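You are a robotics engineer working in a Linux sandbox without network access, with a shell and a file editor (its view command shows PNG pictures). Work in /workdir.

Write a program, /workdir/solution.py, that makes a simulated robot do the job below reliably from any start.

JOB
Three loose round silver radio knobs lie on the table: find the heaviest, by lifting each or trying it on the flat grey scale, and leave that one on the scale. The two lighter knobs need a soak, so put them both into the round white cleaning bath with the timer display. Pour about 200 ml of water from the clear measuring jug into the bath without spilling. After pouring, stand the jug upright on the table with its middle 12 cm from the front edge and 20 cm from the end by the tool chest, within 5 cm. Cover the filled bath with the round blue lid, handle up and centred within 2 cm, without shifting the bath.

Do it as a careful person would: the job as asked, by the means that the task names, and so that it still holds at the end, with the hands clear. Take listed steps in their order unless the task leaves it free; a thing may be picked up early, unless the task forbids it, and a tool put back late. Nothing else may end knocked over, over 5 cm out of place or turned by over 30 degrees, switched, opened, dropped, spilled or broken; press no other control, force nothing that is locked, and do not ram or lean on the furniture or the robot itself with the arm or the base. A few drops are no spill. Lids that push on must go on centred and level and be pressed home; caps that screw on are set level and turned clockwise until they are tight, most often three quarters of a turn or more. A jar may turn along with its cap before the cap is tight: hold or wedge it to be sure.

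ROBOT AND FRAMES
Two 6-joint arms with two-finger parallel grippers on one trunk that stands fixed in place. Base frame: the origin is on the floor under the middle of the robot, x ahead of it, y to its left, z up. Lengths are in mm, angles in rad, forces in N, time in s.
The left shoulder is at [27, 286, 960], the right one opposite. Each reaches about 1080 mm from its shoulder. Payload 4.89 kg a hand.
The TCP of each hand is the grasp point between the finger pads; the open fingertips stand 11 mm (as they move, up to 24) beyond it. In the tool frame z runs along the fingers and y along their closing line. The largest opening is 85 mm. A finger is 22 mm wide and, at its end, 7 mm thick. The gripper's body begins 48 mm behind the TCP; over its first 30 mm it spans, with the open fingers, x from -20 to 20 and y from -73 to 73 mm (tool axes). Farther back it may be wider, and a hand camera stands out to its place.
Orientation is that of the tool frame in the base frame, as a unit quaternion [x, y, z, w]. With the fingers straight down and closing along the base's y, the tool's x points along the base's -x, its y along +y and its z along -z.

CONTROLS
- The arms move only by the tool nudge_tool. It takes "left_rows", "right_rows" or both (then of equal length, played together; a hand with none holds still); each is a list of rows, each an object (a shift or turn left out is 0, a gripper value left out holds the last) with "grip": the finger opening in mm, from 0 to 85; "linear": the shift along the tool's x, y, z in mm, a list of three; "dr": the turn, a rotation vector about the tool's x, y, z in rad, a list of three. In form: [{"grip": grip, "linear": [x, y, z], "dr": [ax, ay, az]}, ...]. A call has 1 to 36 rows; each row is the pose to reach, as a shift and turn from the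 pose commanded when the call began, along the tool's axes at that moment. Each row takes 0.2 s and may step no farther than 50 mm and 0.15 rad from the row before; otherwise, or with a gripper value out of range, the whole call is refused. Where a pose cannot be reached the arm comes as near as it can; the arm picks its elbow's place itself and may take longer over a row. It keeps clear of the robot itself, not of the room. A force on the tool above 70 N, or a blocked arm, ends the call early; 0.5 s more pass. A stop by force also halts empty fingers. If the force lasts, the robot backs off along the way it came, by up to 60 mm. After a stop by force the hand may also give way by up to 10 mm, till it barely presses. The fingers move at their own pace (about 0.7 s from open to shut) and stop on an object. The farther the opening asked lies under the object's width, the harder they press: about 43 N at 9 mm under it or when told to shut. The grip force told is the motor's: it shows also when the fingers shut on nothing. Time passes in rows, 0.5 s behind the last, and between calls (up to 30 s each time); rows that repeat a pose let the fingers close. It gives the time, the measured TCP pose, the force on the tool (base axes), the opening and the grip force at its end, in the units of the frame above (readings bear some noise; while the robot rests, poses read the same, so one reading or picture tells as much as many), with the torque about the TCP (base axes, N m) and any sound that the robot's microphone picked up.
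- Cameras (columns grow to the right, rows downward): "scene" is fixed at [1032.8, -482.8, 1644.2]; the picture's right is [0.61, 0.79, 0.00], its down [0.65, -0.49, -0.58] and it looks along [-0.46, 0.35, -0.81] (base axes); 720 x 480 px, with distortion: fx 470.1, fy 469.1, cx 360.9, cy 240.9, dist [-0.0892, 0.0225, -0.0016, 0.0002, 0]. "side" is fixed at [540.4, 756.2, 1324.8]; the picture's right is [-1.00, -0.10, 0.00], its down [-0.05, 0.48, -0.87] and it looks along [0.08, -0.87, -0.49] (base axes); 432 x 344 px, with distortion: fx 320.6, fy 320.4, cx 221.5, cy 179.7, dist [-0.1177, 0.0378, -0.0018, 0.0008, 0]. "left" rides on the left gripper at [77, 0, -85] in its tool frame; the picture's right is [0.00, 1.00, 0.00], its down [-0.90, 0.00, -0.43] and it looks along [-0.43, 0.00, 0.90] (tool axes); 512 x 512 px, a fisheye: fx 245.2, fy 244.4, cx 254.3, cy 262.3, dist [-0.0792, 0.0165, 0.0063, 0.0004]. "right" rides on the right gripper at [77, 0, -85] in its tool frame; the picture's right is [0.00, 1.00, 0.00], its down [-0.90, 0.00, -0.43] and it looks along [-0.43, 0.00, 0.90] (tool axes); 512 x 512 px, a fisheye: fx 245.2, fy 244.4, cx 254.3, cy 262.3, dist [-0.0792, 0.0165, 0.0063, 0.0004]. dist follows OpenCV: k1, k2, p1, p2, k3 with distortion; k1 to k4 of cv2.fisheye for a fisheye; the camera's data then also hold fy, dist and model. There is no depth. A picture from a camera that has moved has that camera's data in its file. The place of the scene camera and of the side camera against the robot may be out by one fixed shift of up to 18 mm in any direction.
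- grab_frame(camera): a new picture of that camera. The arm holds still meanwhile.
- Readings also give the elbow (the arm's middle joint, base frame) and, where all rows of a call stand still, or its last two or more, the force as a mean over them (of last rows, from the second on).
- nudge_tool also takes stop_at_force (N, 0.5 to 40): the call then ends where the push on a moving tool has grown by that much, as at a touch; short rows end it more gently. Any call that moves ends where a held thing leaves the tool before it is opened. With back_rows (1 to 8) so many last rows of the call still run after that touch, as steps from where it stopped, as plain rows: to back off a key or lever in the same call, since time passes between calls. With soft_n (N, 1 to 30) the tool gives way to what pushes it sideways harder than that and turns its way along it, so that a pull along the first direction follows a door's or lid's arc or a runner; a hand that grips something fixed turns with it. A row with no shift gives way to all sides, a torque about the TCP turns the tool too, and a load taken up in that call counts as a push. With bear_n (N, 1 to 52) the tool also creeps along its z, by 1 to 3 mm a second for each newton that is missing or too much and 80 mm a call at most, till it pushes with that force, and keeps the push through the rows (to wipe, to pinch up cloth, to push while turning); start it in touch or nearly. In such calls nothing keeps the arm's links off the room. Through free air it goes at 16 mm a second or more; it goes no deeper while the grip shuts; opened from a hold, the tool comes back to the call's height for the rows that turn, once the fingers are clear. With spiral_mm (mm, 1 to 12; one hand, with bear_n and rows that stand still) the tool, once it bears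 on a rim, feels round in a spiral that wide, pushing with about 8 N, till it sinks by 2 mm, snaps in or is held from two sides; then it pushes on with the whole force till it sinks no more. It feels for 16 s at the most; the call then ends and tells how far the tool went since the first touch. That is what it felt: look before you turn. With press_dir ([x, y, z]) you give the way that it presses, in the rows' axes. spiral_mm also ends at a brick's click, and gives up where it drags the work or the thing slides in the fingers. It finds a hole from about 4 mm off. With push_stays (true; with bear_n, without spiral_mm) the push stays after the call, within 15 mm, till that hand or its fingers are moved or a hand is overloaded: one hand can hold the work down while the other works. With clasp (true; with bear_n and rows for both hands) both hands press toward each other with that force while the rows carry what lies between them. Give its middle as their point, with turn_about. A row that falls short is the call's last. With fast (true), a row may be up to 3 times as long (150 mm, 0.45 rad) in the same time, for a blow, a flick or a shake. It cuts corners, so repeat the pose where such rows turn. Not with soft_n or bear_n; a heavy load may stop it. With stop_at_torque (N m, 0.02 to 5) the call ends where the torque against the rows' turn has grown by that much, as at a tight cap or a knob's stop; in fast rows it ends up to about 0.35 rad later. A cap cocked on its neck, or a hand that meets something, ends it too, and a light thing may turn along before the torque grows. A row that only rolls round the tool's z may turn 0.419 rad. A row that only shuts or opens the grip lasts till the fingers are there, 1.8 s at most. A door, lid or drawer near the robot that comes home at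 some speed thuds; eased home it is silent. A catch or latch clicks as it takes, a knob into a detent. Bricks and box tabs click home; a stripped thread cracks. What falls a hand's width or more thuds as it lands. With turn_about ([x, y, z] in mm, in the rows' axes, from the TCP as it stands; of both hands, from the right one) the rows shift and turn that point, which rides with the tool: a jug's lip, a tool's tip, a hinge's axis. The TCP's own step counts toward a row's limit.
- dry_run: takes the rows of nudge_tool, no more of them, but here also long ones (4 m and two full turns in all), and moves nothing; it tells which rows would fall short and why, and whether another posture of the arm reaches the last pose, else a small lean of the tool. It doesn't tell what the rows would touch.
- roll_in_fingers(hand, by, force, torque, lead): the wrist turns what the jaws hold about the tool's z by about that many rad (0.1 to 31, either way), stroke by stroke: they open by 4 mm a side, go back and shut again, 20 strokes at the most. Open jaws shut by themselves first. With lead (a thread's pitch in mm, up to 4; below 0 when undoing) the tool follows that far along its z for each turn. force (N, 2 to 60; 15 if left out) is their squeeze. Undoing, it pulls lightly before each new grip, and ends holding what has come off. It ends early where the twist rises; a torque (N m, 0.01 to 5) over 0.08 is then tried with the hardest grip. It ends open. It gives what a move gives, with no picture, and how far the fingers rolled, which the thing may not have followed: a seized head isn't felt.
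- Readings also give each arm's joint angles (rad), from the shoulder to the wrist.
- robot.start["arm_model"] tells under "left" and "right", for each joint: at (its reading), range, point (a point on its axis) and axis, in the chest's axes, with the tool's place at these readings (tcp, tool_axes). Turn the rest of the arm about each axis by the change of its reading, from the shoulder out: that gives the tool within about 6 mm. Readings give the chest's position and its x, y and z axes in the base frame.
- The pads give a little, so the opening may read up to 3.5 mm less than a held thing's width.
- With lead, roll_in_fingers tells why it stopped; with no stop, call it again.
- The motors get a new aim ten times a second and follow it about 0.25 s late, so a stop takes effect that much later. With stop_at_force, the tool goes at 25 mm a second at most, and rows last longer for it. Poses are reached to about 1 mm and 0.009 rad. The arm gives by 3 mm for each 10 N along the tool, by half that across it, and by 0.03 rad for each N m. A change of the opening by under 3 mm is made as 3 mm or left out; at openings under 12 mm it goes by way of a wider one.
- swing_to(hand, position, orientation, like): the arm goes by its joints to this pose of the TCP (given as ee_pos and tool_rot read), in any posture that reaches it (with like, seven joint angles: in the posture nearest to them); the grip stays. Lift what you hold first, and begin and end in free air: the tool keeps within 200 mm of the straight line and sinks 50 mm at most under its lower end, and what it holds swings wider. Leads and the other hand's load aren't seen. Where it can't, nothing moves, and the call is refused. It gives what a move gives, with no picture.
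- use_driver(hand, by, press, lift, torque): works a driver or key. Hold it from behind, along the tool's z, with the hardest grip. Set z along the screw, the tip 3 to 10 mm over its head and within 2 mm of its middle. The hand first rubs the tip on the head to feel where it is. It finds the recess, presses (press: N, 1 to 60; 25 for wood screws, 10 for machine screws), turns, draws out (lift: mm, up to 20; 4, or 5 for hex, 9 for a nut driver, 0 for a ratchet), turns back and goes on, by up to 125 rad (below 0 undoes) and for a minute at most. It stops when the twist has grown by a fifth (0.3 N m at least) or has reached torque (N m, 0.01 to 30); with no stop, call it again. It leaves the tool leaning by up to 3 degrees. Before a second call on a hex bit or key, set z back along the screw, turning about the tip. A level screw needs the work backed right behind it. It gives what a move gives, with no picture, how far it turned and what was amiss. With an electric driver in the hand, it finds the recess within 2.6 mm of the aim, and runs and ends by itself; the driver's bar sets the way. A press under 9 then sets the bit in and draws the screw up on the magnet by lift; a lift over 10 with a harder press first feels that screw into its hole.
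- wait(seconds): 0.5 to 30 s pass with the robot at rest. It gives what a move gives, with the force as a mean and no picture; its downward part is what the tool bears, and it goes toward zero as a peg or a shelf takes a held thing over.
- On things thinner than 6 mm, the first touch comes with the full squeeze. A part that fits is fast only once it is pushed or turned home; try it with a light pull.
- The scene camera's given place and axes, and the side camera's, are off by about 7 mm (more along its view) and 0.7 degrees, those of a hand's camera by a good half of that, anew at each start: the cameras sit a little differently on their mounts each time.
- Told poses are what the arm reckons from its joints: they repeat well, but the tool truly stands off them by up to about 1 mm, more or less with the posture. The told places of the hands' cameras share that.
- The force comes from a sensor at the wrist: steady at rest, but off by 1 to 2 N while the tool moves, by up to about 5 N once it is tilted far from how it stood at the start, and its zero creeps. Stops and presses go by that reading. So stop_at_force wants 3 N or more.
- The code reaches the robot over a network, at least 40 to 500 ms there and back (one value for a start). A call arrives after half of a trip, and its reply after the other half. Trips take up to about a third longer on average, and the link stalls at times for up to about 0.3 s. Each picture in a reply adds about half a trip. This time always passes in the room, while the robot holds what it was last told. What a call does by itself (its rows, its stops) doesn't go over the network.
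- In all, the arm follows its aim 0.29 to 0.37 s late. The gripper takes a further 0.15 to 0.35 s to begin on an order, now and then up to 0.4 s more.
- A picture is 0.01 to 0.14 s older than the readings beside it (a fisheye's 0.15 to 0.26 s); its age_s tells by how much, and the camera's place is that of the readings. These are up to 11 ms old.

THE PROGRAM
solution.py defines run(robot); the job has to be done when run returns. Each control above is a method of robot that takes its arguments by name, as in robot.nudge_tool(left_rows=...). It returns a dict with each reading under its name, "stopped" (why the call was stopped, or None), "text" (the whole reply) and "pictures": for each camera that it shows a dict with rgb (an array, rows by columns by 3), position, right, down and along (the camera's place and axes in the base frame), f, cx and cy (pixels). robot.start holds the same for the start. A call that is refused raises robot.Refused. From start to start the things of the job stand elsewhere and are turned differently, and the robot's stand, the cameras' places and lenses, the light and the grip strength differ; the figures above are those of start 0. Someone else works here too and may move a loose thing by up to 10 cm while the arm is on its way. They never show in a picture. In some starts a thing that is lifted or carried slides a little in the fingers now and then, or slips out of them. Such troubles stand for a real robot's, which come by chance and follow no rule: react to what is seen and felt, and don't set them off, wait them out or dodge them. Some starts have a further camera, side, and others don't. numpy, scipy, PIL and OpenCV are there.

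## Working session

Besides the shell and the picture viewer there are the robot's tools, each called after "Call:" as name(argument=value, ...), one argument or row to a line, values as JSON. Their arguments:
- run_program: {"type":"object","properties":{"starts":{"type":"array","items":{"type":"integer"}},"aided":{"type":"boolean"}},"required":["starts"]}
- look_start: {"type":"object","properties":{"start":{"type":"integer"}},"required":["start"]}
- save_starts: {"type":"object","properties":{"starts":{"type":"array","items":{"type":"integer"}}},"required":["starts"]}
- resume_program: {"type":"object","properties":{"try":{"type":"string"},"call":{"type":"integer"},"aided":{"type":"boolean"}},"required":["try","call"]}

Start 0 reads:
time: 0.0
left_ee_pos: [535.4, 166.1, 1121.8]
left_tool_rot: [0.0, 1.0, 0.0, 0.0]
left_ft_force: [0.0, 0.0, 0.0]
left_wrist_torque: [0.0, 0.0, 0.0]
left_gripper_width: 85.3
left_grasp_force: 0.1
left_joint angles: [0.239, 0.072, 0.0, 1.55, 1.621, 1.571, 0.239]
left_elbow: [88.0, 406.1, 1384.0]
right_ee_pos: [542.5, -379.5, 1155.0]
right_tool_rot: [0.0, 1.0, -0.002, 0.001]
right_ft_force: [0.0, 0.0, 0.0]
right_wrist_torque: [0.0, 0.0, 0.0]
right_gripper_width: 85.3
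right_grasp_force: 0.0
right_joint angles: [-0.195, -0.063, 0.0, 1.6, 1.539, 1.573, -0.195]
right_elbow: [35.0, -408.0, 1384.0]
chest position: [-0.0, 0.0, 960.0]
chest axes: [[1.0, -0.0002, 0.0], [0.0002, 1.0, 0.0], [0.0, 0.0, 1.0]]
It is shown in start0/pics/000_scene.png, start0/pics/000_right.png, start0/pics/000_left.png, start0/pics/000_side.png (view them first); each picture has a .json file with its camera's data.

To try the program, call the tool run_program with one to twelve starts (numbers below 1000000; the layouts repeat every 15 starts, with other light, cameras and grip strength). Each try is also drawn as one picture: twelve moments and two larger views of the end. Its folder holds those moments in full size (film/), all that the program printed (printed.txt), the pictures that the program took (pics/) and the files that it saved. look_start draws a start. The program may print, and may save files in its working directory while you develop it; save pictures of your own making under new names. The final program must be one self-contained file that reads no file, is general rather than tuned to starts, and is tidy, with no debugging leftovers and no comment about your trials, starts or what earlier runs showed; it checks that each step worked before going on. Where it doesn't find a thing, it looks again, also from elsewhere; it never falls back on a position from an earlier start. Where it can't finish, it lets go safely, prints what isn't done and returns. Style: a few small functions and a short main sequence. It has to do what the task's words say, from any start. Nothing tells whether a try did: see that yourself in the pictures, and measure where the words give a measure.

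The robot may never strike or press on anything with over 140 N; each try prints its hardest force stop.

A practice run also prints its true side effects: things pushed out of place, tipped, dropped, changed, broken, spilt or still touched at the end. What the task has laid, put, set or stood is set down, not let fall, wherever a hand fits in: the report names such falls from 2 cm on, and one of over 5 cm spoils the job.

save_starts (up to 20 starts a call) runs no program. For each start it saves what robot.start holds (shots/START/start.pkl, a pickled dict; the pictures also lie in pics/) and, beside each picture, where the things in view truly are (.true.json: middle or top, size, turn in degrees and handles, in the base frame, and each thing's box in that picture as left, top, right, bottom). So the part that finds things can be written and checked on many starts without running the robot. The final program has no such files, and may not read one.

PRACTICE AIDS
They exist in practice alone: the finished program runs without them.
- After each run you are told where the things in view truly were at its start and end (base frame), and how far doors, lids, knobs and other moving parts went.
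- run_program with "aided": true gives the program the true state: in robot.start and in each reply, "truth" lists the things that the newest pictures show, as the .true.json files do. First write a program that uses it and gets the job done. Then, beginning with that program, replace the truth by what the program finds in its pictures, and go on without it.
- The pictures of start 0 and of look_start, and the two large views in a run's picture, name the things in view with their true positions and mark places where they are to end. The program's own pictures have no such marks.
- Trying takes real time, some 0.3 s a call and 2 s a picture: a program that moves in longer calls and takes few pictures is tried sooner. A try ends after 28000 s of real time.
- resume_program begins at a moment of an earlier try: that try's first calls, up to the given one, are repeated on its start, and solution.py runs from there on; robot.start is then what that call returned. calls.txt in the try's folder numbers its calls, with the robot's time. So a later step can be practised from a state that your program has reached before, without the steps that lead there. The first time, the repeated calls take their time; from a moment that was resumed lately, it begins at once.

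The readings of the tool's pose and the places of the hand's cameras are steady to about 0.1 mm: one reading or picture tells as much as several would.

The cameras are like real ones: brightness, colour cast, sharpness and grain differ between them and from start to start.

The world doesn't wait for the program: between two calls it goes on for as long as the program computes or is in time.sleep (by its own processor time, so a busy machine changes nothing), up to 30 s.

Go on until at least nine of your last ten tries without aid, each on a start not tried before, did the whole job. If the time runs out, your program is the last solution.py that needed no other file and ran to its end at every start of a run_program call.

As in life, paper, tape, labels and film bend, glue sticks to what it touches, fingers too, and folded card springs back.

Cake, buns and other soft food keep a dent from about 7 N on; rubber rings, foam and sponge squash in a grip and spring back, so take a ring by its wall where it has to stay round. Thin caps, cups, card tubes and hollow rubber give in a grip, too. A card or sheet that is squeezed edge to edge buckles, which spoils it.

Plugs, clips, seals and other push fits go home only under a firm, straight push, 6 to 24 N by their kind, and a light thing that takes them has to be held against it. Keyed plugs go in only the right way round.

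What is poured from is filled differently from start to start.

```bash
cd /workdir; ls -laR . | head -50; nproc; free -g; python3 -c "import cv2, numpy, scipy; print(cv2.__version__, numpy.__version__, scipy.__version__)"; cat start0/pics/*.json
```

```text
.:
total 16
drwxr-xr-x  4 agent agent 4096 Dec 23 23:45 .
drwxr-xr-x 22 root  root  4096 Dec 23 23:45 ..
drwxr-xr-x  2 agent agent 4096 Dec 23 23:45 pics
drwxr-xr-x  3 agent agent 4096 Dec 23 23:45 start0

./pics:
total 8
drwxr-xr-x 2 agent agent 4096 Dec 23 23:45 .
drwxr-xr-x 4 agent agent 4096 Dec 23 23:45 ..

./start0:
total 12
drwxr-xr-x 3 agent agent 4096 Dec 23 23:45 .
drwxr-xr-x 4 agent agent 4096 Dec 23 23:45 ..
drwxr-xr-x 2 agent agent 4096 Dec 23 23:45 pics

./start0/pics:
total 1436
drwxr-xr-x 2 agent agent   4096 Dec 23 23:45 .
drwxr-xr-x 3 agent agent   4096 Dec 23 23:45 ..
-rw-r--r-- 1 agent agent    266 Jan  1  1970 000_left.json
-rw-r--r-- 1 agent agent 335924 Jan  1  1970 000_left.png
-rw-r--r-- 1 agent agent    272 Jan  1  1970 000_right.json
-rw-r--r-- 1 agent agent 336750 Jan  1  1970 000_right.png
-rw-r--r-- 1 agent agent    276 Jan  1  1970 000_scene.json
-rw-r--r-- 1 agent agent 531412 Jan  1  1970 000_scene.png
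-rw-r--r-- 1 agent agent    276 Jan  1  1970 000_side.json
-rw-r--r-- 1 agent agent 232028 Jan  1  1970 000_side.png
2
               total        used        free      shared  buff/cache   available
Mem:               3           0           3           0           0           3
Swap:              0           0           0
4.12.0 2.3.5 1.16.1
{"position": [457.5, 166.1, 1207.3], "right": [0.0017, 1.0, 0.0007], "down": [0.9025, -0.0018, 0.4305], "along": [0.4305, 0.0, -0.9025], "f": 245.2, "cx": 254.3, "cy": 262.3, "fy": 244.4, "dist": [-0.0792, 0.0165, 0.0063, 0.0004], "model": "fisheye", "age_s": 0.196}{"position": [466.8, -379.7, 1240.5], "right": [0.0011, 1.0, -0.0014], "down": [0.9023, -0.0003, 0.4313], "along": [0.4313, -0.0017, -0.9022], "f": 245.2, "cx": 254.3, "cy": 262.3, "fy": 244.4, "dist": [-0.0792, 0.0165, 0.0063, 0.0004], "model": "fisheye", "age_s": 0.185}{"position": [1032.8, -482.8, 1644.2], "right": [0.6073, 0.7945, 0.0], "down": [0.6458, -0.4936, -0.5825], "along": [-0.4628, 0.3537, -0.8128], "f": 470.1, "cx": 360.9, "cy": 240.9, "fy": 469.1, "dist": [-0.0892, 0.0225, -0.0016, 0.0002, 0], "model": "radial", "age_s": 0.085}{"position": [540.4, 756.2, 1324.8], "right": [-0.9953, -0.0968, 0.0], "down": [-0.0471, 0.4846, -0.8735], "along": [0.0845, -0.8694, -0.4869], "f": 320.6, "cx": 221.5, "cy": 179.7, "fy": 320.4, "dist": [-0.1177, 0.0378, -0.0018, 0.0008, 0], "model": "radial", "age_s": 0.106}
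```

View /workdir/start0/pics/000_scene.png

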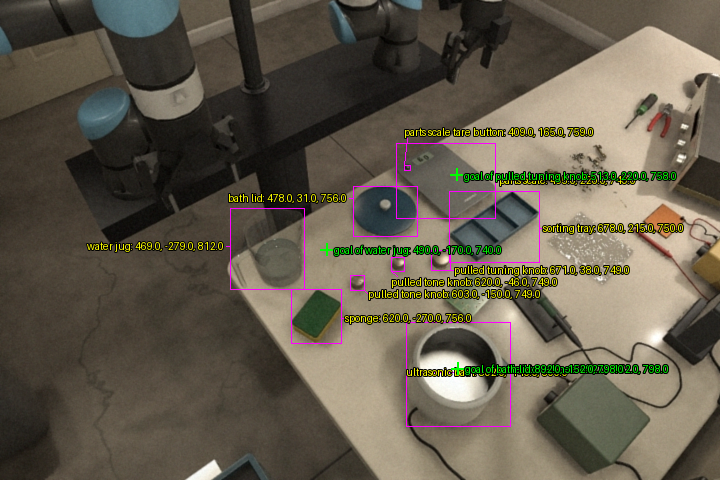

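View /workdir/start0/pics/000_right.png

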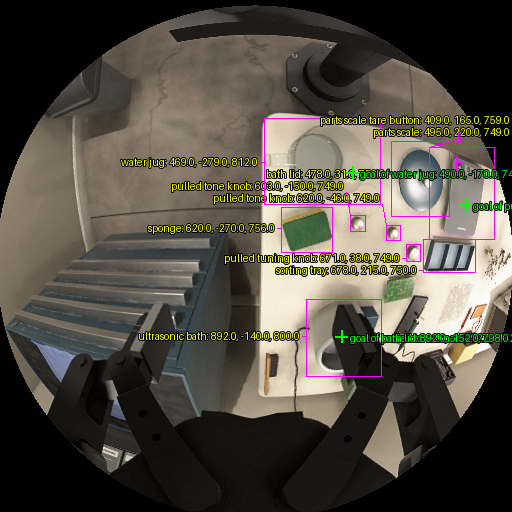

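View /workdir/start0/pics/000_left.png

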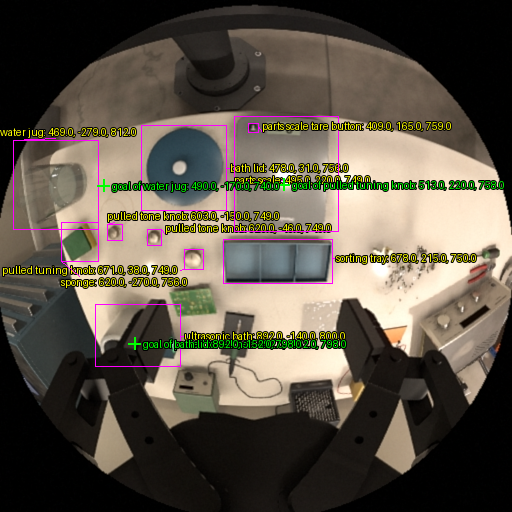

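View /workdir/start0/pics/000_side.png

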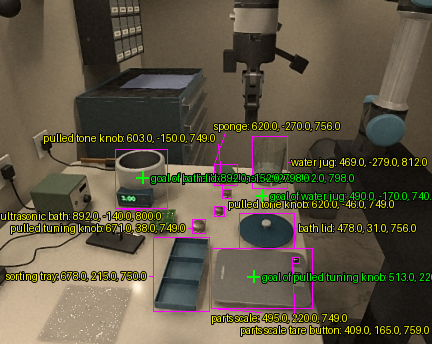

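Call:
save_starts(
  starts=[0,1,2,3,4,5,6,7,8,9,10,11,12,13,14,15,16,17,18,19],
)

```text
shots/0: start.pkl, pics/000_scene.true.json, pics/000_right.true.json, pics/000_left.true.json, pics/000_side.true.json
shots/1: start.pkl, pics/000_scene.true.json, pics/000_right.true.json, pics/000_left.true.json, pics/000_side.true.json
shots/2: start.pkl, pics/000_scene.true.json, pics/000_right.true.json, pics/000_left.true.json, pics/000_side.true.json
shots/3: start.pkl, pics/000_scene.true.json, pics/000_right.true.json, pics/000_left.true.json, pics/000_side.true.json
shots/4: start.pkl, pics/000_scene.true.json, pics/000_right.true.json, pics/000_left.true.json, pics/000_side.true.json
shots/5: start.pkl, pics/000_scene.true.json, pics/000_right.true.json, pics/000_left.true.json, pics/000_side.true.json
shots/6: start.pkl, pics/000_scene.true.json, pics/000_right.true.json, pics/000_left.true.json, pics/000_side.true.json
shots/7: start.pkl, pics/000_scene.true.json, pics/000_right.true.json, pics/000_left.true.json, pics/000_side.true.json
shots/8: start.pkl, pics/000_scene.true.json, pics/000_right.true.json, pics/000_left.true.json, pics/000_side.true.json
shots/9: start.pkl, pics/000_scene.true.json, pics/000_right.true.json, pics/000_left.true.json, pics/000_side.true.json
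shots/10: start.pkl, pics/000_scene.true.json, pics/000_right.true.json, pics/000_left.true.json, pics/000_side.true.json
shots/11: start.pkl, pics/000_scene.true.json, pics/000_right.true.json, pics/000_left.true.json, pics/000_side.true.json
shots/12: start.pkl, pics/000_scene.true.json, pics/000_right.true.json, pics/000_left.true.json, pics/000_side.true.json
shots/13: start.pkl, pics/000_scene.true.json, pics/000_right.true.json, pics/000_left.true.json, pics/000_side.true.json
shots/14: start.pkl, pics/000_scene.true.json, pics/000_right.true.json, pics/000_left.true.json, pics/000_side.true.json
shots/15: start.pkl, pics/000_scene.true.json, pics/000_right.true.json, pics/000_left.true.json, pics/000_side.true.json
shots/16: start.pkl, pics/000_scene.true.json, pics/000_right.true.json, pics/000_left.true.json, pics/000_side.true.json
shots/17: start.pkl, pics/000_scene.true.json, pics/000_right.true.json, pics/000_left.true.json, pics/000_side.true.json
shots/18: start.pkl, pics/000_scene.true.json, pics/000_right.true.json, pics/000_left.true.json, pics/000_side.true.json
shots/19: start.pkl, pics/000_scene.true.json, pics/000_right.true.json, pics/000_left.true.json, pics/000_side.true.json
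```

```bash
cd /workdir; ls -R shots/0; cat shots/0/pics/000_scene.true.json; echo; python3 -c "
import pickle
s=pickle.load(open('shots/0/start.pkl','rb'))
for k,v in s.items():
    if k=='pictures':
        for c,p in v.items(): print(c,{a:(b.shape if a=='rgb' else b) for a,b in p.items()})
    else: print(k,v)
"
```

```text
shots/0:
pics
start.pkl

shots/0/pics:
000_left.json
000_left.png
000_left.true.json
000_right.json
000_right.png
000_right.true.json
000_scene.json
000_scene.png
000_scene.true.json
000_side.json
000_side.png
000_side.true.json
{"time_s": 0.0, "things": [{"name": "pulled tuning knob", "centre": [671.0, 38.0, 749.0], "size": [41.0, 41.0, 19.0], "yaw": -180.0, "tilt": 0, "foot_top_z": [740.0, 759.0], "box": [431, 250, 450, 270]}, {"name": "parts scale pan", "top": [513.0, 220.0, 758.0], "size": [146.0, 140.0], "yaw": -90.0}, {"name": "pulled tone knob", "centre": [620.0, -46.0, 749.0], "size": [29.0, 29.0, 19.0], "yaw": 174.0, "tilt": 0, "foot_top_z": [740.0, 759.0], "box": [391, 257, 404, 271]}, {"name": "ultrasonic bath", "centre": [892.0, -140.0, 800.0], "size": [160.0, 184.0, 120.0], "yaw": -180.0, "tilt": 0, "foot_top_z": [740.0, 860.0], "box": [406, 322, 510, 426]}, {"name": "pulled tone knob", "centre": [603.0, -150.0, 749.0], "size": [29.0, 29.0, 19.0], "yaw": 22.0, "tilt": 0, "foot_top_z": [740.0, 759.0], "box": [350, 275, 364, 290]}, {"name": "water jug", "centre": [469.0, -279.0, 812.0], "size": [173.0, 120.0, 145.0], "yaw": -87.0, "tilt": 0, "foot_top_z": [740.0, 885.0], "handles": [[474.0, -359.0, 820.0]], "box": [230, 208, 304, 289]}, {"name": "table end", "top": [480.0, -180.0, 740.0], "size": [320.0, 180.0], "yaw": -90.0}, {"name": "bath lid", "centre": [478.0, 31.0, 756.0], "size": [158.0, 158.0, 32.0], "yaw": -94.0, "tilt": 0, "foot_top_z":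 [740.0, 772.0], "handles": [[478.0, 31.0, 768.0]], "box": [353, 186, 417, 236]}, {"name": "parts scale", "centre": [495.0, 220.0, 749.0], "size": [170.0, 220.0, 18.0], "yaw": -90.0, "tilt": 0, "foot_top_z": [740.0, 758.0], "box": [396, 143, 495, 218]}, {"name": "parts scale tare button", "centre": [409.0, 165.0, 759.0], "handles": [[409.0, 165.0, 761.0]], "moves": "slides", "axis": [0.0, 0.0, -1.0], "now": -0.0, "shut_open": [0.0, 2.0], "box": [404, 165, 410, 170]}, {"name": "sorting tray", "centre": [678.0, 215.0, 750.0], "size": [220.0, 90.0, 20.0], "yaw": -90.0, "tilt": 0, "foot_top_z": [740.0, 760.0], "box": [449, 191, 539, 262]}, {"name": "sponge", "centre": [620.0, -270.0, 756.0], "corners": [[663.0, -302.0, 743.0], [633.0, -218.0, 743.0], [576.0, -238.0, 757.0], [607.0, -322.0, 769.0]], "top_z": 772.0, "box": [291, 289, 341, 343]}]}
stopped None
text time: 0.0
left_ee_pos: [535.4, 166.1, 1121.8]
left_tool_rot: [0.0, 1.0, 0.0, 0.0]
left_ft_force: [0.0, 0.0, 0.0]
left_wrist_torque: [0.0, 0.0, 0.0]
left_gripper_width: 85.3
left_grasp_force: 0.1
left_joint angles: [0.239, 0.072, 0.0, 1.55, 1.621, 1.571, 0.239]
left_elbow: [88.0, 406.1, 1384.0]
right_ee_pos: [542.5, -379.5, 1155.0]
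right_tool_rot: [0.0, 1.0, -0.002, 0.001]
right_ft_force: [0.0, 0.0, 0.0]
right_wrist_torque: [0.0, 0.0, 0.0]
right_gripper_width: 85.3
right_grasp_force: 0.0
right_joint angles: [-0.195, -0.063, 0.0, 1.6, 1.539, 1.573, -0.195]
right_elbow: [35.0, -408.0, 1384.0]
chest position: [-0.0, 0.0, 960.0]
chest axes: [[1.0, -0.0002, 0.0], [0.0002, 1.0, 0.0], [0.0, 0.0, 1.0]]
time 0.0
left_ee_pos [535.4, 166.1, 1121.8]
left_tool_rot [0.0, 1.0, 0.0, 0.0]
left_ft_force [0.0, 0.0, 0.0]
left_wrist_torque [0.0, 0.0, 0.0]
left_gripper_width 85.3
left_grasp_force 0.1
left_joint angles [0.239, 0.072, 0.0, 1.55, 1.621, 1.571, 0.239]
left_elbow [88.0, 406.1, 1384.0]
right_ee_pos [542.5, -379.5, 1155.0]
right_tool_rot [0.0, 1.0, -0.002, 0.001]
right_ft_force [0.0, 0.0, 0.0]
right_wrist_torque [0.0, 0.0, 0.0]
right_gripper_width 85.3
right_grasp_force 0.0
right_joint angles [-0.195, -0.063, 0.0, 1.6, 1.539, 1.573, -0.195]
right_elbow [35.0, -408.0, 1384.0]
chest position [-0.0, 0.0, 960.0]
chest axes [[1.0, -0.0002, 0.0], [0.0002, 1.0, 0.0], [0.0, 0.0, 1.0]]
scene {'position': array([1032.8, -482.8, 1644.2]), 'right': array([0.6073, 0.7945, 0.    ]), 'down': array([ 0.6458, -0.4936, -0.5825]), 'along': array([-0.4628,  0.3537, -0.8128]), 'f': 470.1, 'cx': 360.9, 'cy': 240.9, 'fy': 469.1, 'dist': array([-0.0892,  0.0225, -0.0016,  0.0002,  0.    ]), 'model': 'radial', 'age_s': 0.085, 'rgb': (480, 720, 3)}
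right {'position': array([ 466.8, -379.7, 1240.5]), 'right': array([ 0.0011,  1.    , -0.0014]), 'down': array([ 9.023e-01, -3.000e-04,  4.313e-01]), 'along': array([ 0.4313, -0.0017, -0.9022]), 'f': 245.2, 'cx': 254.3, 'cy': 262.3, 'fy': 244.4, 'dist': array([-0.0792,  0.0165,  0.0063,  0.0004]), 'model': 'fisheye', 'age_s': 0.185, 'rgb': (512, 512, 3)}
left {'position': array([ 457.5,  166.1, 1207.3]), 'right': array([1.7e-03, 1.0e+00, 7.0e-04]), 'down': array([ 0.9025, -0.0018,  0.4305]), 'along': array([ 0.4305,  0.    , -0.9025]), 'f': 245.2, 'cx': 254.3, 'cy': 262.3, 'fy': 244.4, 'dist': array([-0.0792,  0.0165,  0.0063,  0.0004]), 'model': 'fisheye', 'age_s': 0.196, 'rgb': (512, 512, 3)}
side {'position': array([ 540.4,  756.2, 1324.8]), 'right': array([-0.9953, -0.0968,  0.    ]), 'down': array([-0.0471,  0.4846, -0.8735]), 'along': array([ 0.0845, -0.8694, -0.4869]), 'f': 320.6, 'cx': 221.5, 'cy': 179.7, 'fy': 320.4, 'dist': array([-0.1177,  0.0378, -0.0018,  0.0008,  0.    ]), 'model': 'radial', 'age_s': 0.106, 'rgb': (344, 432, 3)}
arm_model {'left': {'at': [0.23911, 0.07173, 0.0, 1.54985, 1.62176, 1.57062, 0.23911], 'range': [[-2.96706, 2.96706], [-1.65806, 1.95477], [0.0, 0.0], [0.03491, 2.86234], [-1.15192, 4.76475], [-2.96706, 2.96706], [-3.05433, 3.05433]], 'point': [[60.0, 420.0, 0.0], [27.3, 285.9, 0.0], [27.3, 285.9, 0.0], [88.0, 406.0, 423.9], [468.3, 313.3, 404.0], [438.2, 189.9, 404.0], [535.4, 166.2, 304.0]], 'axis': [[0.0, 0.0, -1.0], [0.2368, 0.9716, 0.0], [0.0, 0.0, 0.0], [0.2368, 0.9716, 0.0], [-0.2368, -0.9716, 0.0], [0.9716, -0.2368, 0.0001], [-0.0001, 0.0002, 1.0]], 'slides': [False, False, False, False, False, False, False], 'tcp': [535.4, 166.2, 161.9], 'tool_axes': [[-1.0, 0.0, -0.0001], [0.0, 1.0, -0.0002], [0.0001, -0.0002, -1.0]]}, 'right':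 {'at': [-0.19495, -0.06283, 0.0, 1.60134, 1.54025, 1.57341, -0.19548], 'range': [[-2.96706, 2.96706], [-1.65806, 1.95477], [0.0, 0.0], [0.03491, 2.86234], [-1.15192, 4.76475], [-2.96706, 2.96706], [-3.05433, 3.05433]], 'point': [[60.0, -420.0, 0.0], [86.7, -284.6, 0.0], [86.7, -284.6, 0.0], [35.2, -408.0, 424.2], [419.5, -483.9, 436.8], [444.1, -359.3, 436.8], [542.4, -378.9, 337.0]], 'axis': [[0.0, 0.0, 1.0], [0.1938, 0.981, 0.0], [0.0, 0.0, 0.0], [0.1938, 0.981, 0.0], [-0.1938, -0.981, 0.0], [-0.981, 0.1938, -0.0018], [0.0012, -0.0029, -1.0]], 'slides': [False, False, False, False, False, False, False], 'tcp': [542.5, -379.4, 195.0], 'tool_axes': [[-1.0, -0.0005, -0.0012], [-0.0004, 1.0, -0.0029], [0.0012, -0.0029, -1.0]]}}
```

```bash
cd /workdir; mkdir -p dev; cat > dev/common.py <<'E'
import pickle, json, glob, numpy as np, cv2
def load(n): return pickle.load(open(f'/workdir/shots/{n}/start.pkl','rb'))
def truth(n):
    out=[]
    for f in sorted(glob.glob(f'/workdir/shots/{n}/pics/*.true.json')):
        for t in json.load(open(f))['things']:
            key=(t['name'],tuple(t.get('centre',t.get('top'))))
            if key not in [(u['name'],tuple(u.get('centre',u.get('top')))) for u in out]: out.append(t)
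    return out
E
python3 -c "
import sys; sys.path.insert(0,'dev')
from common import *
for n in range(20):
    s=load(n); print('==',n,list(s['pictures']),s['left_ee_pos'],s['right_ee_pos'],s['chest position'], s['pictures']['scene']['position'])
    for t in sorted(truth(n),key=lambda t:t['name']):
        print('   ',t['name'],t.get('centre',t.get('top')),t.get('size'),t.get('yaw'),t.get('foot_top_z'),t.get('handles',''))
"
python3 -c "
import sys; sys.path.insert(0,'/workdir/dev')
from common import *
for k in range(4):
  ims=[load(n)['pictures']['scene']['rgb'] for n in range(4*k,4*k+4)]
  cv2.imwrite(f'/workdir/dev/scene{k}.png',np.vstack([np.hstack(ims[:2]),np.hstack(ims[2:])])[:,:,::-1])
"
```

```text
== 0 ['scene', 'right', 'left', 'side'] [535.4, 166.1, 1121.8] [542.5, -379.5, 1155.0] [-0.0, 0.0, 960.0] [1032.8 -482.8 1644.2]
    bath lid [478.0, 31.0, 756.0] [158.0, 158.0, 32.0] -94.0 [740.0, 772.0] [[478.0, 31.0, 768.0]]
    parts scale [495.0, 220.0, 749.0] [170.0, 220.0, 18.0] -90.0 [740.0, 758.0] 
    parts scale pan [513.0, 220.0, 758.0] [146.0, 140.0] -90.0 None 
    parts scale tare button [409.0, 165.0, 759.0] None None None [[409.0, 165.0, 761.0]]
    pulled tone knob [620.0, -46.0, 749.0] [29.0, 29.0, 19.0] 174.0 [740.0, 759.0] 
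    pulled tone knob [603.0, -150.0, 749.0] [29.0, 29.0, 19.0] 22.0 [740.0, 759.0] 
    pulled tuning knob [671.0, 38.0, 749.0] [41.0, 41.0, 19.0] -180.0 [740.0, 759.0] 
    sorting tray [678.0, 215.0, 750.0] [220.0, 90.0, 20.0] -90.0 [740.0, 760.0] 
    sponge [620.0, -270.0, 756.0] None None None 
    table end [480.0, -180.0, 740.0] [320.0, 180.0] -90.0 None 
    ultrasonic bath [892.0, -140.0, 800.0] [160.0, 184.0, 120.0] -180.0 [740.0, 860.0] 
    water jug [469.0, -279.0, 812.0] [173.0, 120.0, 145.0] -87.0 [740.0, 885.0] [[474.0, -359.0, 820.0]]
== 1 ['scene', 'right', 'left', 'side'] [579.2, 189.8, 1125.5] [491.2, -346.3, 1158.2] [0.1, 0.1, 960.1] [ 732.4 -685.3 1548.8]
    bath lid [500.0, 28.0, 756.0] [158.0, 158.0, 32.0] 3.0 [740.0, 772.0] [[500.0, 28.0, 768.0]]
    parts scale [495.0, 220.0, 749.0] [170.0, 220.0, 18.0] -90.0 [740.0, 758.0] 
    parts scale pan [513.0, 220.0, 758.0] [146.0, 140.0] -90.0 None 
    parts scale tare button [409.0, 165.0, 759.0] None None None [[409.0, 165.0, 761.0]]
    pulled tone knob [791.0, -67.0, 749.0] [29.0, 29.0, 19.0] -44.0 [740.0, 759.0] 
    pulled tone knob [604.0, -135.0, 749.0] [29.0, 29.0, 19.0] -53.0 [740.0, 759.0] 
    pulled tuning knob [696.0, 16.0, 749.0] [41.0, 41.0, 19.0] 162.0 [740.0, 759.0] 
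    sorting tray [678.0, 215.0, 750.0] [220.0, 90.0, 20.0] -90.0 [740.0, 760.0] 
    sponge [620.0, -270.0, 756.0] None None None 
    table end [480.0, -180.0, 740.0] [320.0, 180.0] -90.0 None 
    ultrasonic bath [930.0, -186.0, 800.0] [160.0, 184.0, 120.0] -90.0 [740.0, 860.0] 
    water jug [439.0, -225.0, 812.0] [173.0, 120.0, 145.0] 14.0 [740.0, 885.0] [[517.0, -206.0, 820.0]]
== 2 ['scene', 'right', 'left', 'side'] [539.4, 152.4, 1150.7] [522.8, -203.1, 1185.4] [0.2, -0.1, 960.0] [ 490.6  680.3 1528.3]
    bath lid [480.0, 70.0, 756.0] [158.0, 158.0, 32.0] -90.0 [740.0, 772.0] [[480.0, 70.0, 768.0]]
    parts scale [495.0, 270.0, 749.0] [170.0, 220.0, 18.0] -90.0 [740.0, 758.0] 
    parts scale pan [513.0, 270.0, 758.0] [146.0, 140.0] -90.0 None 
    parts scale tare button [409.0, 215.0, 759.0] None None None [[409.0, 215.0, 761.0]]
    pulled tone knob [653.0, 12.0, 749.0] [29.0, 29.0, 19.0] 116.0 [740.0, 759.0] 
    pulled tone knob [613.0, -104.0, 749.0] [29.0, 29.0, 19.0] 142.0 [740.0, 759.0] 
    pulled tuning knob [676.0, 116.0, 749.0] [41.0, 41.0, 19.0] 69.0 [740.0, 759.0] 
    sorting tray [678.0, 265.0, 750.0] [220.0, 90.0, 20.0] -90.0 [740.0, 760.0] 
    sponge [620.0, -220.0, 756.0] None None None 
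    table end [480.0, -130.0, 740.0] [320.0, 180.0] -90.0 None 
    ultrasonic bath [902.0, -97.0, 800.0] [160.0, 184.0, 120.0] -101.0 [740.0, 860.0] 
    water jug [477.0, -188.0, 812.0] [173.0, 120.0, 145.0] 106.0 [740.0, 885.0] [[454.0, -111.0, 820.0]]
== 3 ['scene', 'right', 'left', 'side'] [470.0, 64.4, 1177.2] [501.5, -330.6, 1164.8] [-0.1, -0.1, 960.1] [ 990.6  235.8 1707.7]
    bath lid [447.0, -18.0, 756.0] [158.0, 158.0, 32.0] -82.0 [740.0, 772.0] [[447.0, -18.0, 768.0]]
    parts scale [445.0, 170.0, 749.0] [170.0, 220.0, 18.0] -90.0 [740.0, 758.0] 
    parts scale pan [463.0, 170.0, 758.0] [146.0, 140.0] -90.0 None 
    parts scale tare button [359.0, 115.0, 759.0] None None None [[359.0, 115.0, 761.0]]
    pulled tone knob [612.0, -84.0, 749.0] [29.0, 29.0, 19.0] -65.0 [740.0, 759.0] 
    pulled tone knob [579.0, -224.0, 749.0] [29.0, 29.0, 19.0] 38.0 [740.0, 759.0] 
    pulled tuning knob [648.0, -7.0, 749.0] [41.0, 41.0, 19.0] 59.0 [740.0, 759.0] 
    sponge [570.0, -320.0, 756.0] None None None 
    table end [430.0, -230.0, 740.0] [320.0, 180.0] -90.0 None 
    ultrasonic bath [791.0, -331.0, 800.0] [160.0, 184.0, 120.0] -20.0 [740.0, 860.0] 
    water jug [364.0, -272.0, 812.0] [173.0, 120.0, 145.0] -88.0 [740.0, 885.0] [[367.0, -352.0, 820.0]]
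== 4 ['scene', 'right', 'left', 'side'] [541.1, 146.8, 1172.6] [491.1, -270.3, 1185.1] [0.2, 0.0, 960.2] [ 927.4 -514.7 1656.3]
    bath lid [523.0, 22.0, 756.0] [158.0, 158.0, 32.0] -94.0 [740.0, 772.0] [[523.0, 22.0, 768.0]]
    parts scale [495.0, 220.0, 749.0] [170.0, 220.0, 18.0] -90.0 [740.0, 758.0] 
    parts scale pan [513.0, 220.0, 758.0] [146.0, 140.0] -90.0 None 
    parts scale tare button [409.0, 165.0, 759.0] None None None [[409.0, 165.0, 761.0]]
    pulled tone knob [691.0, -34.0, 749.0] [29.0, 29.0, 19.0] 31.0 [740.0, 759.0] 
    pulled tone knob [655.0, -105.0, 749.0] [29.0, 29.0, 19.0] -14.0 [740.0, 759.0] 
    pulled tuning knob [688.0, 53.0, 749.0] [41.0, 41.0, 19.0] 173.0 [740.0, 759.0] 
    sponge [620.0, -270.0, 756.0] None None None 
    table end [480.0, -180.0, 740.0] [320.0, 180.0] -90.0 None 
    ultrasonic bath [872.0, -196.0, 800.0] [160.0, 184.0, 120.0] -7.0 [740.0, 860.0] 
    water jug [444.0, -270.0, 812.0] [173.0, 120.0, 145.0] 86.0 [740.0, 885.0] [[450.0, -190.0, 820.0]]
== 5 ['scene', 'right', 'left', 'side'] [470.1, 62.5, 1175.2] [541.3, -529.5, 1167.1] [-0.2, 0.2, 960.0] [ 856.4  339.4 1698.1]
    bath lid [430.0, -30.0, 756.0] [158.0, 158.0, 32.0] -90.0 [740.0, 772.0] [[430.0, -30.0, 768.0]]
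    parts scale [445.0, 170.0, 749.0] [170.0, 220.0, 18.0] -90.0 [740.0, 758.0] 
    parts scale pan [463.0, 170.0, 758.0] [146.0, 140.0] -90.0 None 
    parts scale tare button [359.0, 115.0, 759.0] None None None [[359.0, 115.0, 761.0]]
    pulled tone knob [637.0, -169.0, 749.0] [29.0, 29.0, 19.0] -155.0 [740.0, 759.0] 
    pulled tone knob [523.0, -201.0, 749.0] [29.0, 29.0, 19.0] -50.0 [740.0, 759.0] 
    pulled tuning knob [565.0, -50.0, 749.0] [41.0, 41.0, 19.0] 148.0 [740.0, 759.0] 
    table end [430.0, -230.0, 740.0] [320.0, 180.0] -90.0 None 
    ultrasonic bath [784.0, -308.0, 800.0] [160.0, 184.0, 120.0] -153.0 [740.0, 860.0] 
    water jug [414.0, -340.0, 812.0] [173.0, 120.0, 145.0] -169.0 [740.0, 885.0] [[335.0, -355.0, 820.0]]
== 6 ['scene', 'right', 'left', 'side'] [463.2, 100.9, 1187.5] [504.1, -378.3, 1152.2] [-0.1, 0.1, 960.0] [ 237.3 -775.5 1456.5]
    bath lid [430.0, -30.0, 756.0] [158.0, 158.0, 32.0] -90.0 [740.0, 772.0] [[430.0, -30.0, 768.0]]
    bath start button [738.0, -408.0, 774.0] None None None [[737.0, -410.0, 774.0]]
    parts scale [445.0, 170.0, 749.0] [170.0, 220.0, 18.0] -90.0 [740.0, 758.0] 
    parts scale pan [463.0, 170.0, 758.0] [146.0, 140.0] -90.0 None 
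    parts scale tare button [359.0, 115.0, 759.0] None None None [[359.0, 115.0, 761.0]]
    pulled tone knob [585.0, -83.0, 749.0] [29.0, 29.0, 19.0] -29.0 [740.0, 759.0] 
    pulled tone knob [505.0, -145.0, 749.0] [29.0, 29.0, 19.0] -5.0 [740.0, 759.0] 
    pulled tuning knob [639.0, 4.0, 749.0] [41.0, 41.0, 19.0] 130.0 [740.0, 759.0] 
    sponge [570.0, -320.0, 756.0] None None None 
    table end [430.0, -230.0, 740.0] [320.0, 180.0] -90.0 None 
    ultrasonic bath [764.0, -313.0, 800.0] [160.0, 184.0, 120.0] -36.0 [740.0, 860.0] 
    water jug [410.0, -305.0, 812.0] [173.0, 120.0, 145.0] -90.0 [740.0, 885.0] [[410.0, -385.0, 820.0]]
== 7 ['scene', 'right', 'left', 'side'] [544.1, 136.4, 1094.7] [607.2, -513.3, 1141.5] [0.1, 0.2, 960.1] [ 891.5  436.1 1643.8]
    bath lid [430.0, 20.0, 756.0] [158.0, 158.0, 32.0] -90.0 [740.0, 772.0] [[430.0, 20.0, 768.0]]
    parts scale [445.0, 220.0, 749.0] [170.0, 220.0, 18.0] -90.0 [740.0, 758.0] 
    parts scale pan [463.0, 220.0, 758.0] [146.0, 140.0] -90.0 None 
    parts scale tare button [359.0, 165.0, 759.0] None None None [[359.0, 165.0, 761.0]]
    pulled tone knob [657.0, -92.0, 749.0] [29.0, 29.0, 19.0] 122.0 [740.0, 759.0] 
    pulled tone knob [472.0, -115.0, 749.0] [29.0, 29.0, 19.0] 56.0 [740.0, 759.0] 
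    pulled tuning knob [634.0, -11.0, 749.0] [41.0, 41.0, 19.0] -112.0 [740.0, 759.0] 
    sorting tray [628.0, 215.0, 750.0] [220.0, 90.0, 20.0] -90.0 [740.0, 760.0] 
    table end [430.0, -180.0, 740.0] [320.0, 180.0] -90.0 None 
    tuner circuit board [730.0, 25.0, 749.0] [100.0, 70.0, 18.0] -82.0 [740.0, 758.0] 
    ultrasonic bath [829.0, -275.0, 800.0] [160.0, 184.0, 120.0] -98.0 [740.0, 860.0] 
    water jug [415.0, -250.0, 812.0] [173.0, 120.0, 145.0] 0.0 [740.0, 885.0] [[495.0, -250.0, 820.0]]
== 8 ['scene', 'right', 'left', 'side'] [546.8, 123.3, 1124.2] [525.3, -392.3, 1127.6] [0.0, 0.1, 959.8] [ 483.1  665.4 1475.8]
    bath lid [480.0, 20.0, 756.0] [158.0, 158.0, 32.0] -90.0 [740.0, 772.0] [[480.0, 20.0, 768.0]]
    parts scale [495.0, 220.0, 749.0] [170.0, 220.0, 18.0] -90.0 [740.0, 758.0] 
    parts scale pan [513.0, 220.0, 758.0] [146.0, 140.0] -90.0 None 
    parts scale tare button [409.0, 165.0, 759.0] None None None [[409.0, 165.0, 761.0]]
    pulled tone knob [784.0, -103.0, 749.0] [29.0, 29.0, 19.0] 178.0 [740.0, 759.0] 
    pulled tone knob [605.0, -156.0, 749.0] [29.0, 29.0, 19.0] -94.0 [740.0, 759.0] 
    pulled tuning knob [689.0, 30.0, 749.0] [41.0, 41.0, 19.0] -39.0 [740.0, 759.0] 
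    sorting tray [678.0, 215.0, 750.0] [220.0, 90.0, 20.0] -90.0 [740.0, 760.0] 
    sponge [620.0, -270.0, 756.0] None None None 
    table end [480.0, -180.0, 740.0] [320.0, 180.0] -90.0 None 
    ultrasonic bath [849.0, -273.0, 800.0] [160.0, 184.0, 120.0] -116.0 [740.0, 860.0] 
    water jug [460.0, -255.0, 812.0] [173.0, 120.0, 145.0] -90.0 [740.0, 885.0] [[460.0, -335.0, 820.0]]
== 9 ['scene', 'right', 'left', 'side'] [611.8, 204.2, 1116.9] [582.1, -375.0, 1110.3] [-0.1, 0.1, 960.2] [1096.5 -215.  1661.6]
    bath lid [439.0, 29.0, 756.0] [158.0, 158.0, 32.0] 168.0 [740.0, 772.0] [[439.0, 29.0, 768.0]]
    dial cord pulley [647.0, 465.0, 756.0] None None None 
    parts scale [495.0, 220.0, 749.0] [170.0, 220.0, 18.0] -90.0 [740.0, 758.0] 
    parts scale pan [513.0, 220.0, 758.0] [146.0, 140.0] -90.0 None 
    parts scale tare button [409.0, 165.0, 759.0] None None None [[409.0, 165.0, 761.0]]
    pulled tone knob [599.0, -29.0, 749.0] [29.0, 29.0, 19.0] 26.0 [740.0, 759.0] 
    pulled tone knob [553.0, -117.0, 749.0] [29.0, 29.0, 19.0] 44.0 [740.0, 759.0] 
    pulled tuning knob [681.0, -9.0, 749.0] [41.0, 41.0, 19.0] -176.0 [740.0, 759.0] 
    sorting tray [678.0, 215.0, 750.0] [220.0, 90.0, 20.0] -90.0 [740.0, 760.0] 
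    sponge [620.0, -270.0, 756.0] None None None 
    table end [480.0, -180.0, 740.0] [320.0, 180.0] -90.0 None 
    tuner circuit board [780.0, 25.0, 749.0] [100.0, 70.0, 18.0] -82.0 [740.0, 758.0] 
    ultrasonic bath [818.0, -196.0, 800.0] [160.0, 184.0, 120.0] -93.0 [740.0, 860.0] 
    water jug [423.0, -294.0, 812.0] [173.0, 120.0, 145.0] -89.0 [740.0, 885.0] [[424.0, -374.0, 820.0]]
== 10 ['scene', 'right', 'left', 'side'] [459.8, 118.3, 1187.1] [631.3, -286.5, 1113.1] [0.0, 0.1, 960.0] [ 364.8  523.4 1575.8]
    bath lid [480.0, 20.0, 756.0] [158.0, 158.0, 32.0] -90.0 [740.0, 772.0] [[480.0, 20.0, 768.0]]
    bath start button [756.0, -156.0, 774.0] None None None [[755.0, -155.0, 774.0]]
    parts scale [495.0, 220.0, 749.0] [170.0, 220.0, 18.0] -90.0 [740.0, 758.0] 
    parts scale pan [513.0, 220.0, 758.0] [146.0, 140.0] -90.0 None 
    parts scale tare button [409.0, 165.0, 759.0] None None None [[409.0, 165.0, 761.0]]
    pulled tone knob [711.0, -64.0, 749.0] [29.0, 29.0, 19.0] 23.0 [740.0, 759.0] 
    pulled tone knob [651.0, -97.0, 749.0] [29.0, 29.0, 19.0] -90.0 [740.0, 759.0] 
    pulled tuning knob [641.0, 63.0, 749.0] [41.0, 41.0, 19.0] -51.0 [740.0, 759.0] 
    sponge [620.0, -270.0, 756.0] None None None 
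    table end [480.0, -180.0, 740.0] [320.0, 180.0] -90.0 None 
    ultrasonic bath [854.0, -140.0, 800.0] [160.0, 184.0, 120.0] -101.0 [740.0, 860.0] 
    water jug [416.0, -265.0, 812.0] [173.0, 120.0, 145.0] 93.0 [740.0, 885.0] [[412.0, -185.0, 820.0]]
== 11 ['scene', 'right', 'left', 'side'] [461.2, 110.3, 1195.3] [599.5, -433.6, 1135.4] [-0.0, -0.0, 960.0] [ 212.1 -750.4 1410.2]
    bath lid [430.0, 20.0, 756.0] [158.0, 158.0, 32.0] -90.0 [740.0, 772.0] [[430.0, 20.0, 768.0]]
    bath start button [710.0, -279.0, 774.0] None None None [[708.0, -279.0, 774.0]]
    parts scale pan [463.0, 220.0, 758.0] [146.0, 140.0] -90.0 None 
    pulled tone knob [703.0, -117.0, 749.0] [29.0, 29.0, 19.0] -152.0 [740.0, 759.0] 
    pulled tone knob [563.0, -169.0, 749.0] [29.0, 29.0, 19.0] 102.0 [740.0, 759.0] 
    pulled tuning knob [565.0, 42.0, 749.0] [41.0, 41.0, 19.0] 127.0 [740.0, 759.0] 
    sponge [570.0, -270.0, 756.0] None None None 
    table end [430.0, -180.0, 740.0] [320.0, 180.0] -90.0 None 
    ultrasonic bath [803.0, -246.0, 800.0] [160.0, 184.0, 120.0] -91.0 [740.0, 860.0] 
    water jug [410.0, -255.0, 812.0] [173.0, 120.0, 145.0] -90.0 [740.0, 885.0] [[410.0, -335.0, 820.0]]
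== 12 ['scene', 'right', 'left', 'side'] [455.6, 131.5, 1195.2] [494.0, -265.2, 1197.8] [0.0, 0.0, 960.1] [ 967.3 -582.  1530.4]
    bath lid [430.0, 20.0, 756.0] [158.0, 158.0, 32.0] -90.0 [740.0, 772.0] [[430.0, 20.0, 768.0]]
    parts scale pan [463.0, 220.0, 758.0] [146.0, 140.0] -90.0 None 
    parts scale tare button [359.0, 165.0, 759.0] None None None [[359.0, 165.0, 761.0]]
    pulled tone knob [625.0, -80.0, 749.0] [29.0, 29.0, 19.0] -78.0 [740.0, 759.0] 
    pulled tone knob [608.0, -145.0, 749.0] [29.0, 29.0, 19.0] -66.0 [740.0, 759.0] 
    pulled tuning knob [629.0, 19.0, 749.0] [41.0, 41.0, 19.0] -168.0 [740.0, 759.0] 
    sponge [570.0, -270.0, 756.0] None None None 
    table end [430.0, -180.0, 740.0] [320.0, 180.0] -90.0 None 
    ultrasonic bath [813.0, -162.0, 800.0] [160.0, 184.0, 120.0] -23.0 [740.0, 860.0] 
    water jug [393.0, -218.0, 812.0] [173.0, 120.0, 145.0] 74.0 [740.0, 885.0] [[415.0, -141.0, 820.0]]
== 13 ['scene', 'right', 'left', 'side'] [462.7, 105.4, 1186.2] [496.0, -263.3, 1181.5] [0.2, -0.0, 960.0] [ 123.4 -812.2 1760. ]
    bath lid [480.0, 20.0, 756.0] [158.0, 158.0, 32.0] -90.0 [740.0, 772.0] [[480.0, 20.0, 768.0]]
    parts scale pan [513.0, 220.0, 758.0] [146.0, 140.0] -90.0 None 
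    parts scale tare button [409.0, 165.0, 759.0] None None None [[409.0, 165.0, 761.0]]
    pulled tone knob [692.0, -66.0, 749.0] [29.0, 29.0, 19.0] 122.0 [740.0, 759.0] 
    pulled tone knob [565.0, -112.0, 749.0] [29.0, 29.0, 19.0] -61.0 [740.0, 759.0] 
    pulled tuning knob [672.0, 49.0, 749.0] [41.0, 41.0, 19.0] 52.0 [740.0, 759.0] 
    sponge [620.0, -270.0, 756.0] None None None 
    table end [480.0, -180.0, 740.0] [320.0, 180.0] -90.0 None 
    ultrasonic bath [800.0, -224.0, 800.0] [160.0, 184.0, 120.0] -71.0 [740.0, 860.0] 
    water jug [450.0, -254.0, 812.0] [173.0, 120.0, 145.0] -12.0 [740.0, 885.0] [[529.0, -270.0, 820.0]]
== 14 ['scene', 'right', 'left', 'side'] [462.5, 103.8, 1189.8] [455.1, -327.7, 1200.7] [-0.0, -0.1, 960.2] [ 961.2  586.5 1931.3]
    bath lid [480.0, -30.0, 756.0] [158.0, 158.0, 32.0] -90.0 [740.0, 772.0] [[480.0, -30.0, 768.0]]
    parts scale [495.0, 170.0, 749.0] [170.0, 220.0, 18.0] -90.0 [740.0, 758.0] 
    parts scale pan [513.0, 170.0, 758.0] [146.0, 140.0] -90.0 None 
    parts scale tare button [409.0, 115.0, 759.0] None None None [[409.0, 115.0, 761.0]]
    pulled tone knob [688.0, -173.0, 749.0] [29.0, 29.0, 19.0] -80.0 [740.0, 759.0] 
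    pulled tone knob [571.0, -223.0, 749.0] [29.0, 29.0, 19.0] 34.0 [740.0, 759.0] 
    pulled tuning knob [677.0, 5.0, 749.0] [41.0, 41.0, 19.0] -156.0 [740.0, 759.0] 
    table end [480.0, -230.0, 740.0] [320.0, 180.0] -90.0 None 
    ultrasonic bath [854.0, -230.0, 800.0] [160.0, 184.0, 120.0] -168.0 [740.0, 860.0] 
    water jug [460.0, -305.0, 812.0] [173.0, 120.0, 145.0] -90.0 [740.0, 885.0] [[460.0, -385.0, 820.0]]
== 15 ['scene', 'right', 'left', 'side'] [521.3, 205.6, 1143.4] [509.3, -233.4, 1127.5] [0.0, 0.1, 960.1] [ 880.6 -623.6 1591.3]
    bath lid [478.0, 31.0, 756.0] [158.0, 158.0, 32.0] -94.0 [740.0, 772.0] [[478.0, 31.0, 768.0]]
    parts scale [495.0, 220.0, 749.0] [170.0, 220.0, 18.0] -90.0 [740.0, 758.0] 
    parts scale pan [513.0, 220.0, 758.0] [146.0, 140.0] -90.0 None 
    parts scale tare button [409.0, 165.0, 759.0] None None None [[409.0, 165.0, 761.0]]
    pulled tone knob [620.0, -46.0, 749.0] [29.0, 29.0, 19.0] 174.0 [740.0, 759.0] 
    pulled tone knob [603.0, -150.0, 749.0] [29.0, 29.0, 19.0] 22.0 [740.0, 759.0] 
    pulled tuning knob [671.0, 38.0, 749.0] [41.0, 41.0, 19.0] -180.0 [740.0, 759.0] 
    sorting tray [678.0, 215.0, 750.0] [220.0, 90.0, 20.0] -90.0 [740.0, 760.0] 
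    sponge [620.0, -270.0, 756.0] None None None 
    table end [480.0, -180.0, 740.0] [320.0, 180.0] -90.0 None 
    ultrasonic bath [892.0, -140.0, 800.0] [160.0, 184.0, 120.0] -180.0 [740.0, 860.0] 
    water jug [469.0, -279.0, 812.0] [173.0, 120.0, 145.0] -87.0 [740.0, 885.0] [[474.0, -359.0, 820.0]]
== 16 ['scene', 'right', 'left', 'side'] [526.0, 193.2, 1187.8] [504.0, -245.2, 1094.2] [-0.0, 0.0, 960.1] [ 490.2  591.2 1566.4]
    bath lid [500.0, 28.0, 756.0] [158.0, 158.0, 32.0] 3.0 [740.0, 772.0] [[500.0, 28.0, 768.0]]
    parts scale [495.0, 220.0, 749.0] [170.0, 220.0, 18.0] -90.0 [740.0, 758.0] 
    parts scale pan [513.0, 220.0, 758.0] [146.0, 140.0] -90.0 None 
    parts scale tare button [409.0, 165.0, 759.0] None None None [[409.0, 165.0, 761.0]]
    pulled tone knob [791.0, -67.0, 749.0] [29.0, 29.0, 19.0] -44.0 [740.0, 759.0] 
    pulled tone knob [604.0, -135.0, 749.0] [29.0, 29.0, 19.0] -53.0 [740.0, 759.0] 
    pulled tuning knob [696.0, 16.0, 749.0] [41.0, 41.0, 19.0] 162.0 [740.0, 759.0] 
    sponge [620.0, -270.0, 756.0] None None None 
    table end [480.0, -180.0, 740.0] [320.0, 180.0] -90.0 None 
    ultrasonic bath [930.0, -186.0, 800.0] [160.0, 184.0, 120.0] -90.0 [740.0, 860.0] 
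    water jug [439.0, -226.0, 812.0] [173.0, 120.0, 145.0] 14.0 [740.0, 885.0] [[517.0, -206.0, 820.0]]
== 17 ['scene', 'right', 'left', 'side'] [547.7, 243.6, 1161.8] [547.9, -232.2, 1108.3] [-0.1, 0.3, 960.0] [ 345.5  990.7 1655.7]
    bath lid [480.0, 70.0, 756.0] [158.0, 158.0, 32.0] -90.0 [740.0, 772.0] [[480.0, 70.0, 768.0]]
    bath start button [804.0, -114.0, 774.0] None None None [[803.0, -113.0, 774.0]]
    parts scale [495.0, 270.0, 749.0] [170.0, 220.0, 18.0] -90.0 [740.0, 758.0] 
    parts scale pan [513.0, 270.0, 758.0] [146.0, 140.0] -90.0 None 
    parts scale tare button [409.0, 215.0, 759.0] None None None [[409.0, 215.0, 761.0]]
    pulled tone knob [653.0, 12.0, 749.0] [29.0, 29.0, 19.0] 116.0 [740.0, 759.0] 
    pulled tone knob [613.0, -104.0, 749.0] [29.0, 29.0, 19.0] 142.0 [740.0, 759.0] 
    pulled tuning knob [676.0, 116.0, 749.0] [41.0, 41.0, 19.0] 69.0 [740.0, 759.0] 
    sorting tray [678.0, 265.0, 750.0] [220.0, 90.0, 20.0] -90.0 [740.0, 760.0] 
    sponge [620.0, -220.0, 756.0] None None None 
    table end [480.0, -130.0, 740.0] [320.0, 180.0] -90.0 None 
    ultrasonic bath [902.0, -97.0, 800.0] [160.0, 184.0, 120.0] -101.0 [740.0, 860.0] 
    water jug [477.0, -188.0, 812.0] [173.0, 120.0, 145.0] 106.0 [740.0, 885.0] [[454.0, -111.0, 820.0]]
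== 18 ['scene', 'right', 'left', 'side'] [555.2, 76.7, 1104.3] [434.5, -355.4, 1166.6] [-0.1, -0.0, 959.8] [1008.3 -622.4 1579.2]
    bath lid [447.0, -18.0, 756.0] [158.0, 158.0, 32.0] -82.0 [740.0, 772.0] [[447.0, -18.0, 768.0]]
    parts scale [445.0, 170.0, 749.0] [170.0, 220.0, 18.0] -90.0 [740.0, 758.0] 
    parts scale pan [463.0, 170.0, 758.0] [146.0, 140.0] -90.0 None 
    parts scale tare button [359.0, 115.0, 759.0] None None None [[359.0, 115.0, 761.0]]
    pulled tone knob [612.0, -84.0, 749.0] [29.0, 29.0, 19.0] -65.0 [740.0, 759.0] 
    pulled tone knob [579.0, -224.0, 749.0] [29.0, 29.0, 19.0] 38.0 [740.0, 759.0] 
    pulled tuning knob [648.0, -7.0, 749.0] [41.0, 41.0, 19.0] 59.0 [740.0, 759.0] 
    sorting tray [628.0, 165.0, 750.0] [220.0, 90.0, 20.0] -90.0 [740.0, 760.0] 
    sponge [570.0, -320.0, 756.0] None None None 
    table end [430.0, -230.0, 740.0] [320.0, 180.0] -90.0 None 
    tuner circuit board [730.0, -25.0, 749.0] [100.0, 70.0, 18.0] -82.0 [740.0, 758.0] 
    ultrasonic bath [791.0, -331.0, 800.0] [160.0, 184.0, 120.0] -20.0 [740.0, 860.0] 
    water jug [364.0, -272.0, 812.0] [173.0, 120.0, 145.0] -88.0 [740.0, 885.0] [[367.0, -352.0, 820.0]]
== 19 ['scene', 'right', 'left', 'side'] [535.3, 166.2, 1182.4] [601.8, -299.2, 1143.1] [0.0, 0.2, 960.0] [1144.1 -536.8 1505.2]
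    bath lid [523.0, 22.0, 756.0] [158.0, 158.0, 32.0] -94.0 [740.0, 772.0] [[523.0, 22.0, 768.0]]
    parts scale [495.0, 220.0, 749.0] [170.0, 220.0, 18.0] -90.0 [740.0, 758.0] 
    parts scale pan [513.0, 220.0, 758.0] [146.0, 140.0] -90.0 None 
    parts scale tare button [409.0, 165.0, 759.0] None None None [[409.0, 165.0, 761.0]]
    pulled tone knob [691.0, -34.0, 749.0] [29.0, 29.0, 19.0] 31.0 [740.0, 759.0] 
    pulled tone knob [655.0, -105.0, 749.0] [29.0, 29.0, 19.0] -14.0 [740.0, 759.0] 
    pulled tuning knob [688.0, 53.0, 749.0] [41.0, 41.0, 19.0] 173.0 [740.0, 759.0] 
    sponge [620.0, -270.0, 756.0] None None None 
    table end [480.0, -180.0, 740.0] [320.0, 180.0] -90.0 None 
    ultrasonic bath [872.0, -196.0, 800.0] [160.0, 184.0, 120.0] -7.0 [740.0, 860.0] 
    water jug [444.0, -271.0, 812.0] [173.0, 120.0, 145.0] 86.0 [740.0, 885.0] [[450.0, -190.0, 820.0]]
```

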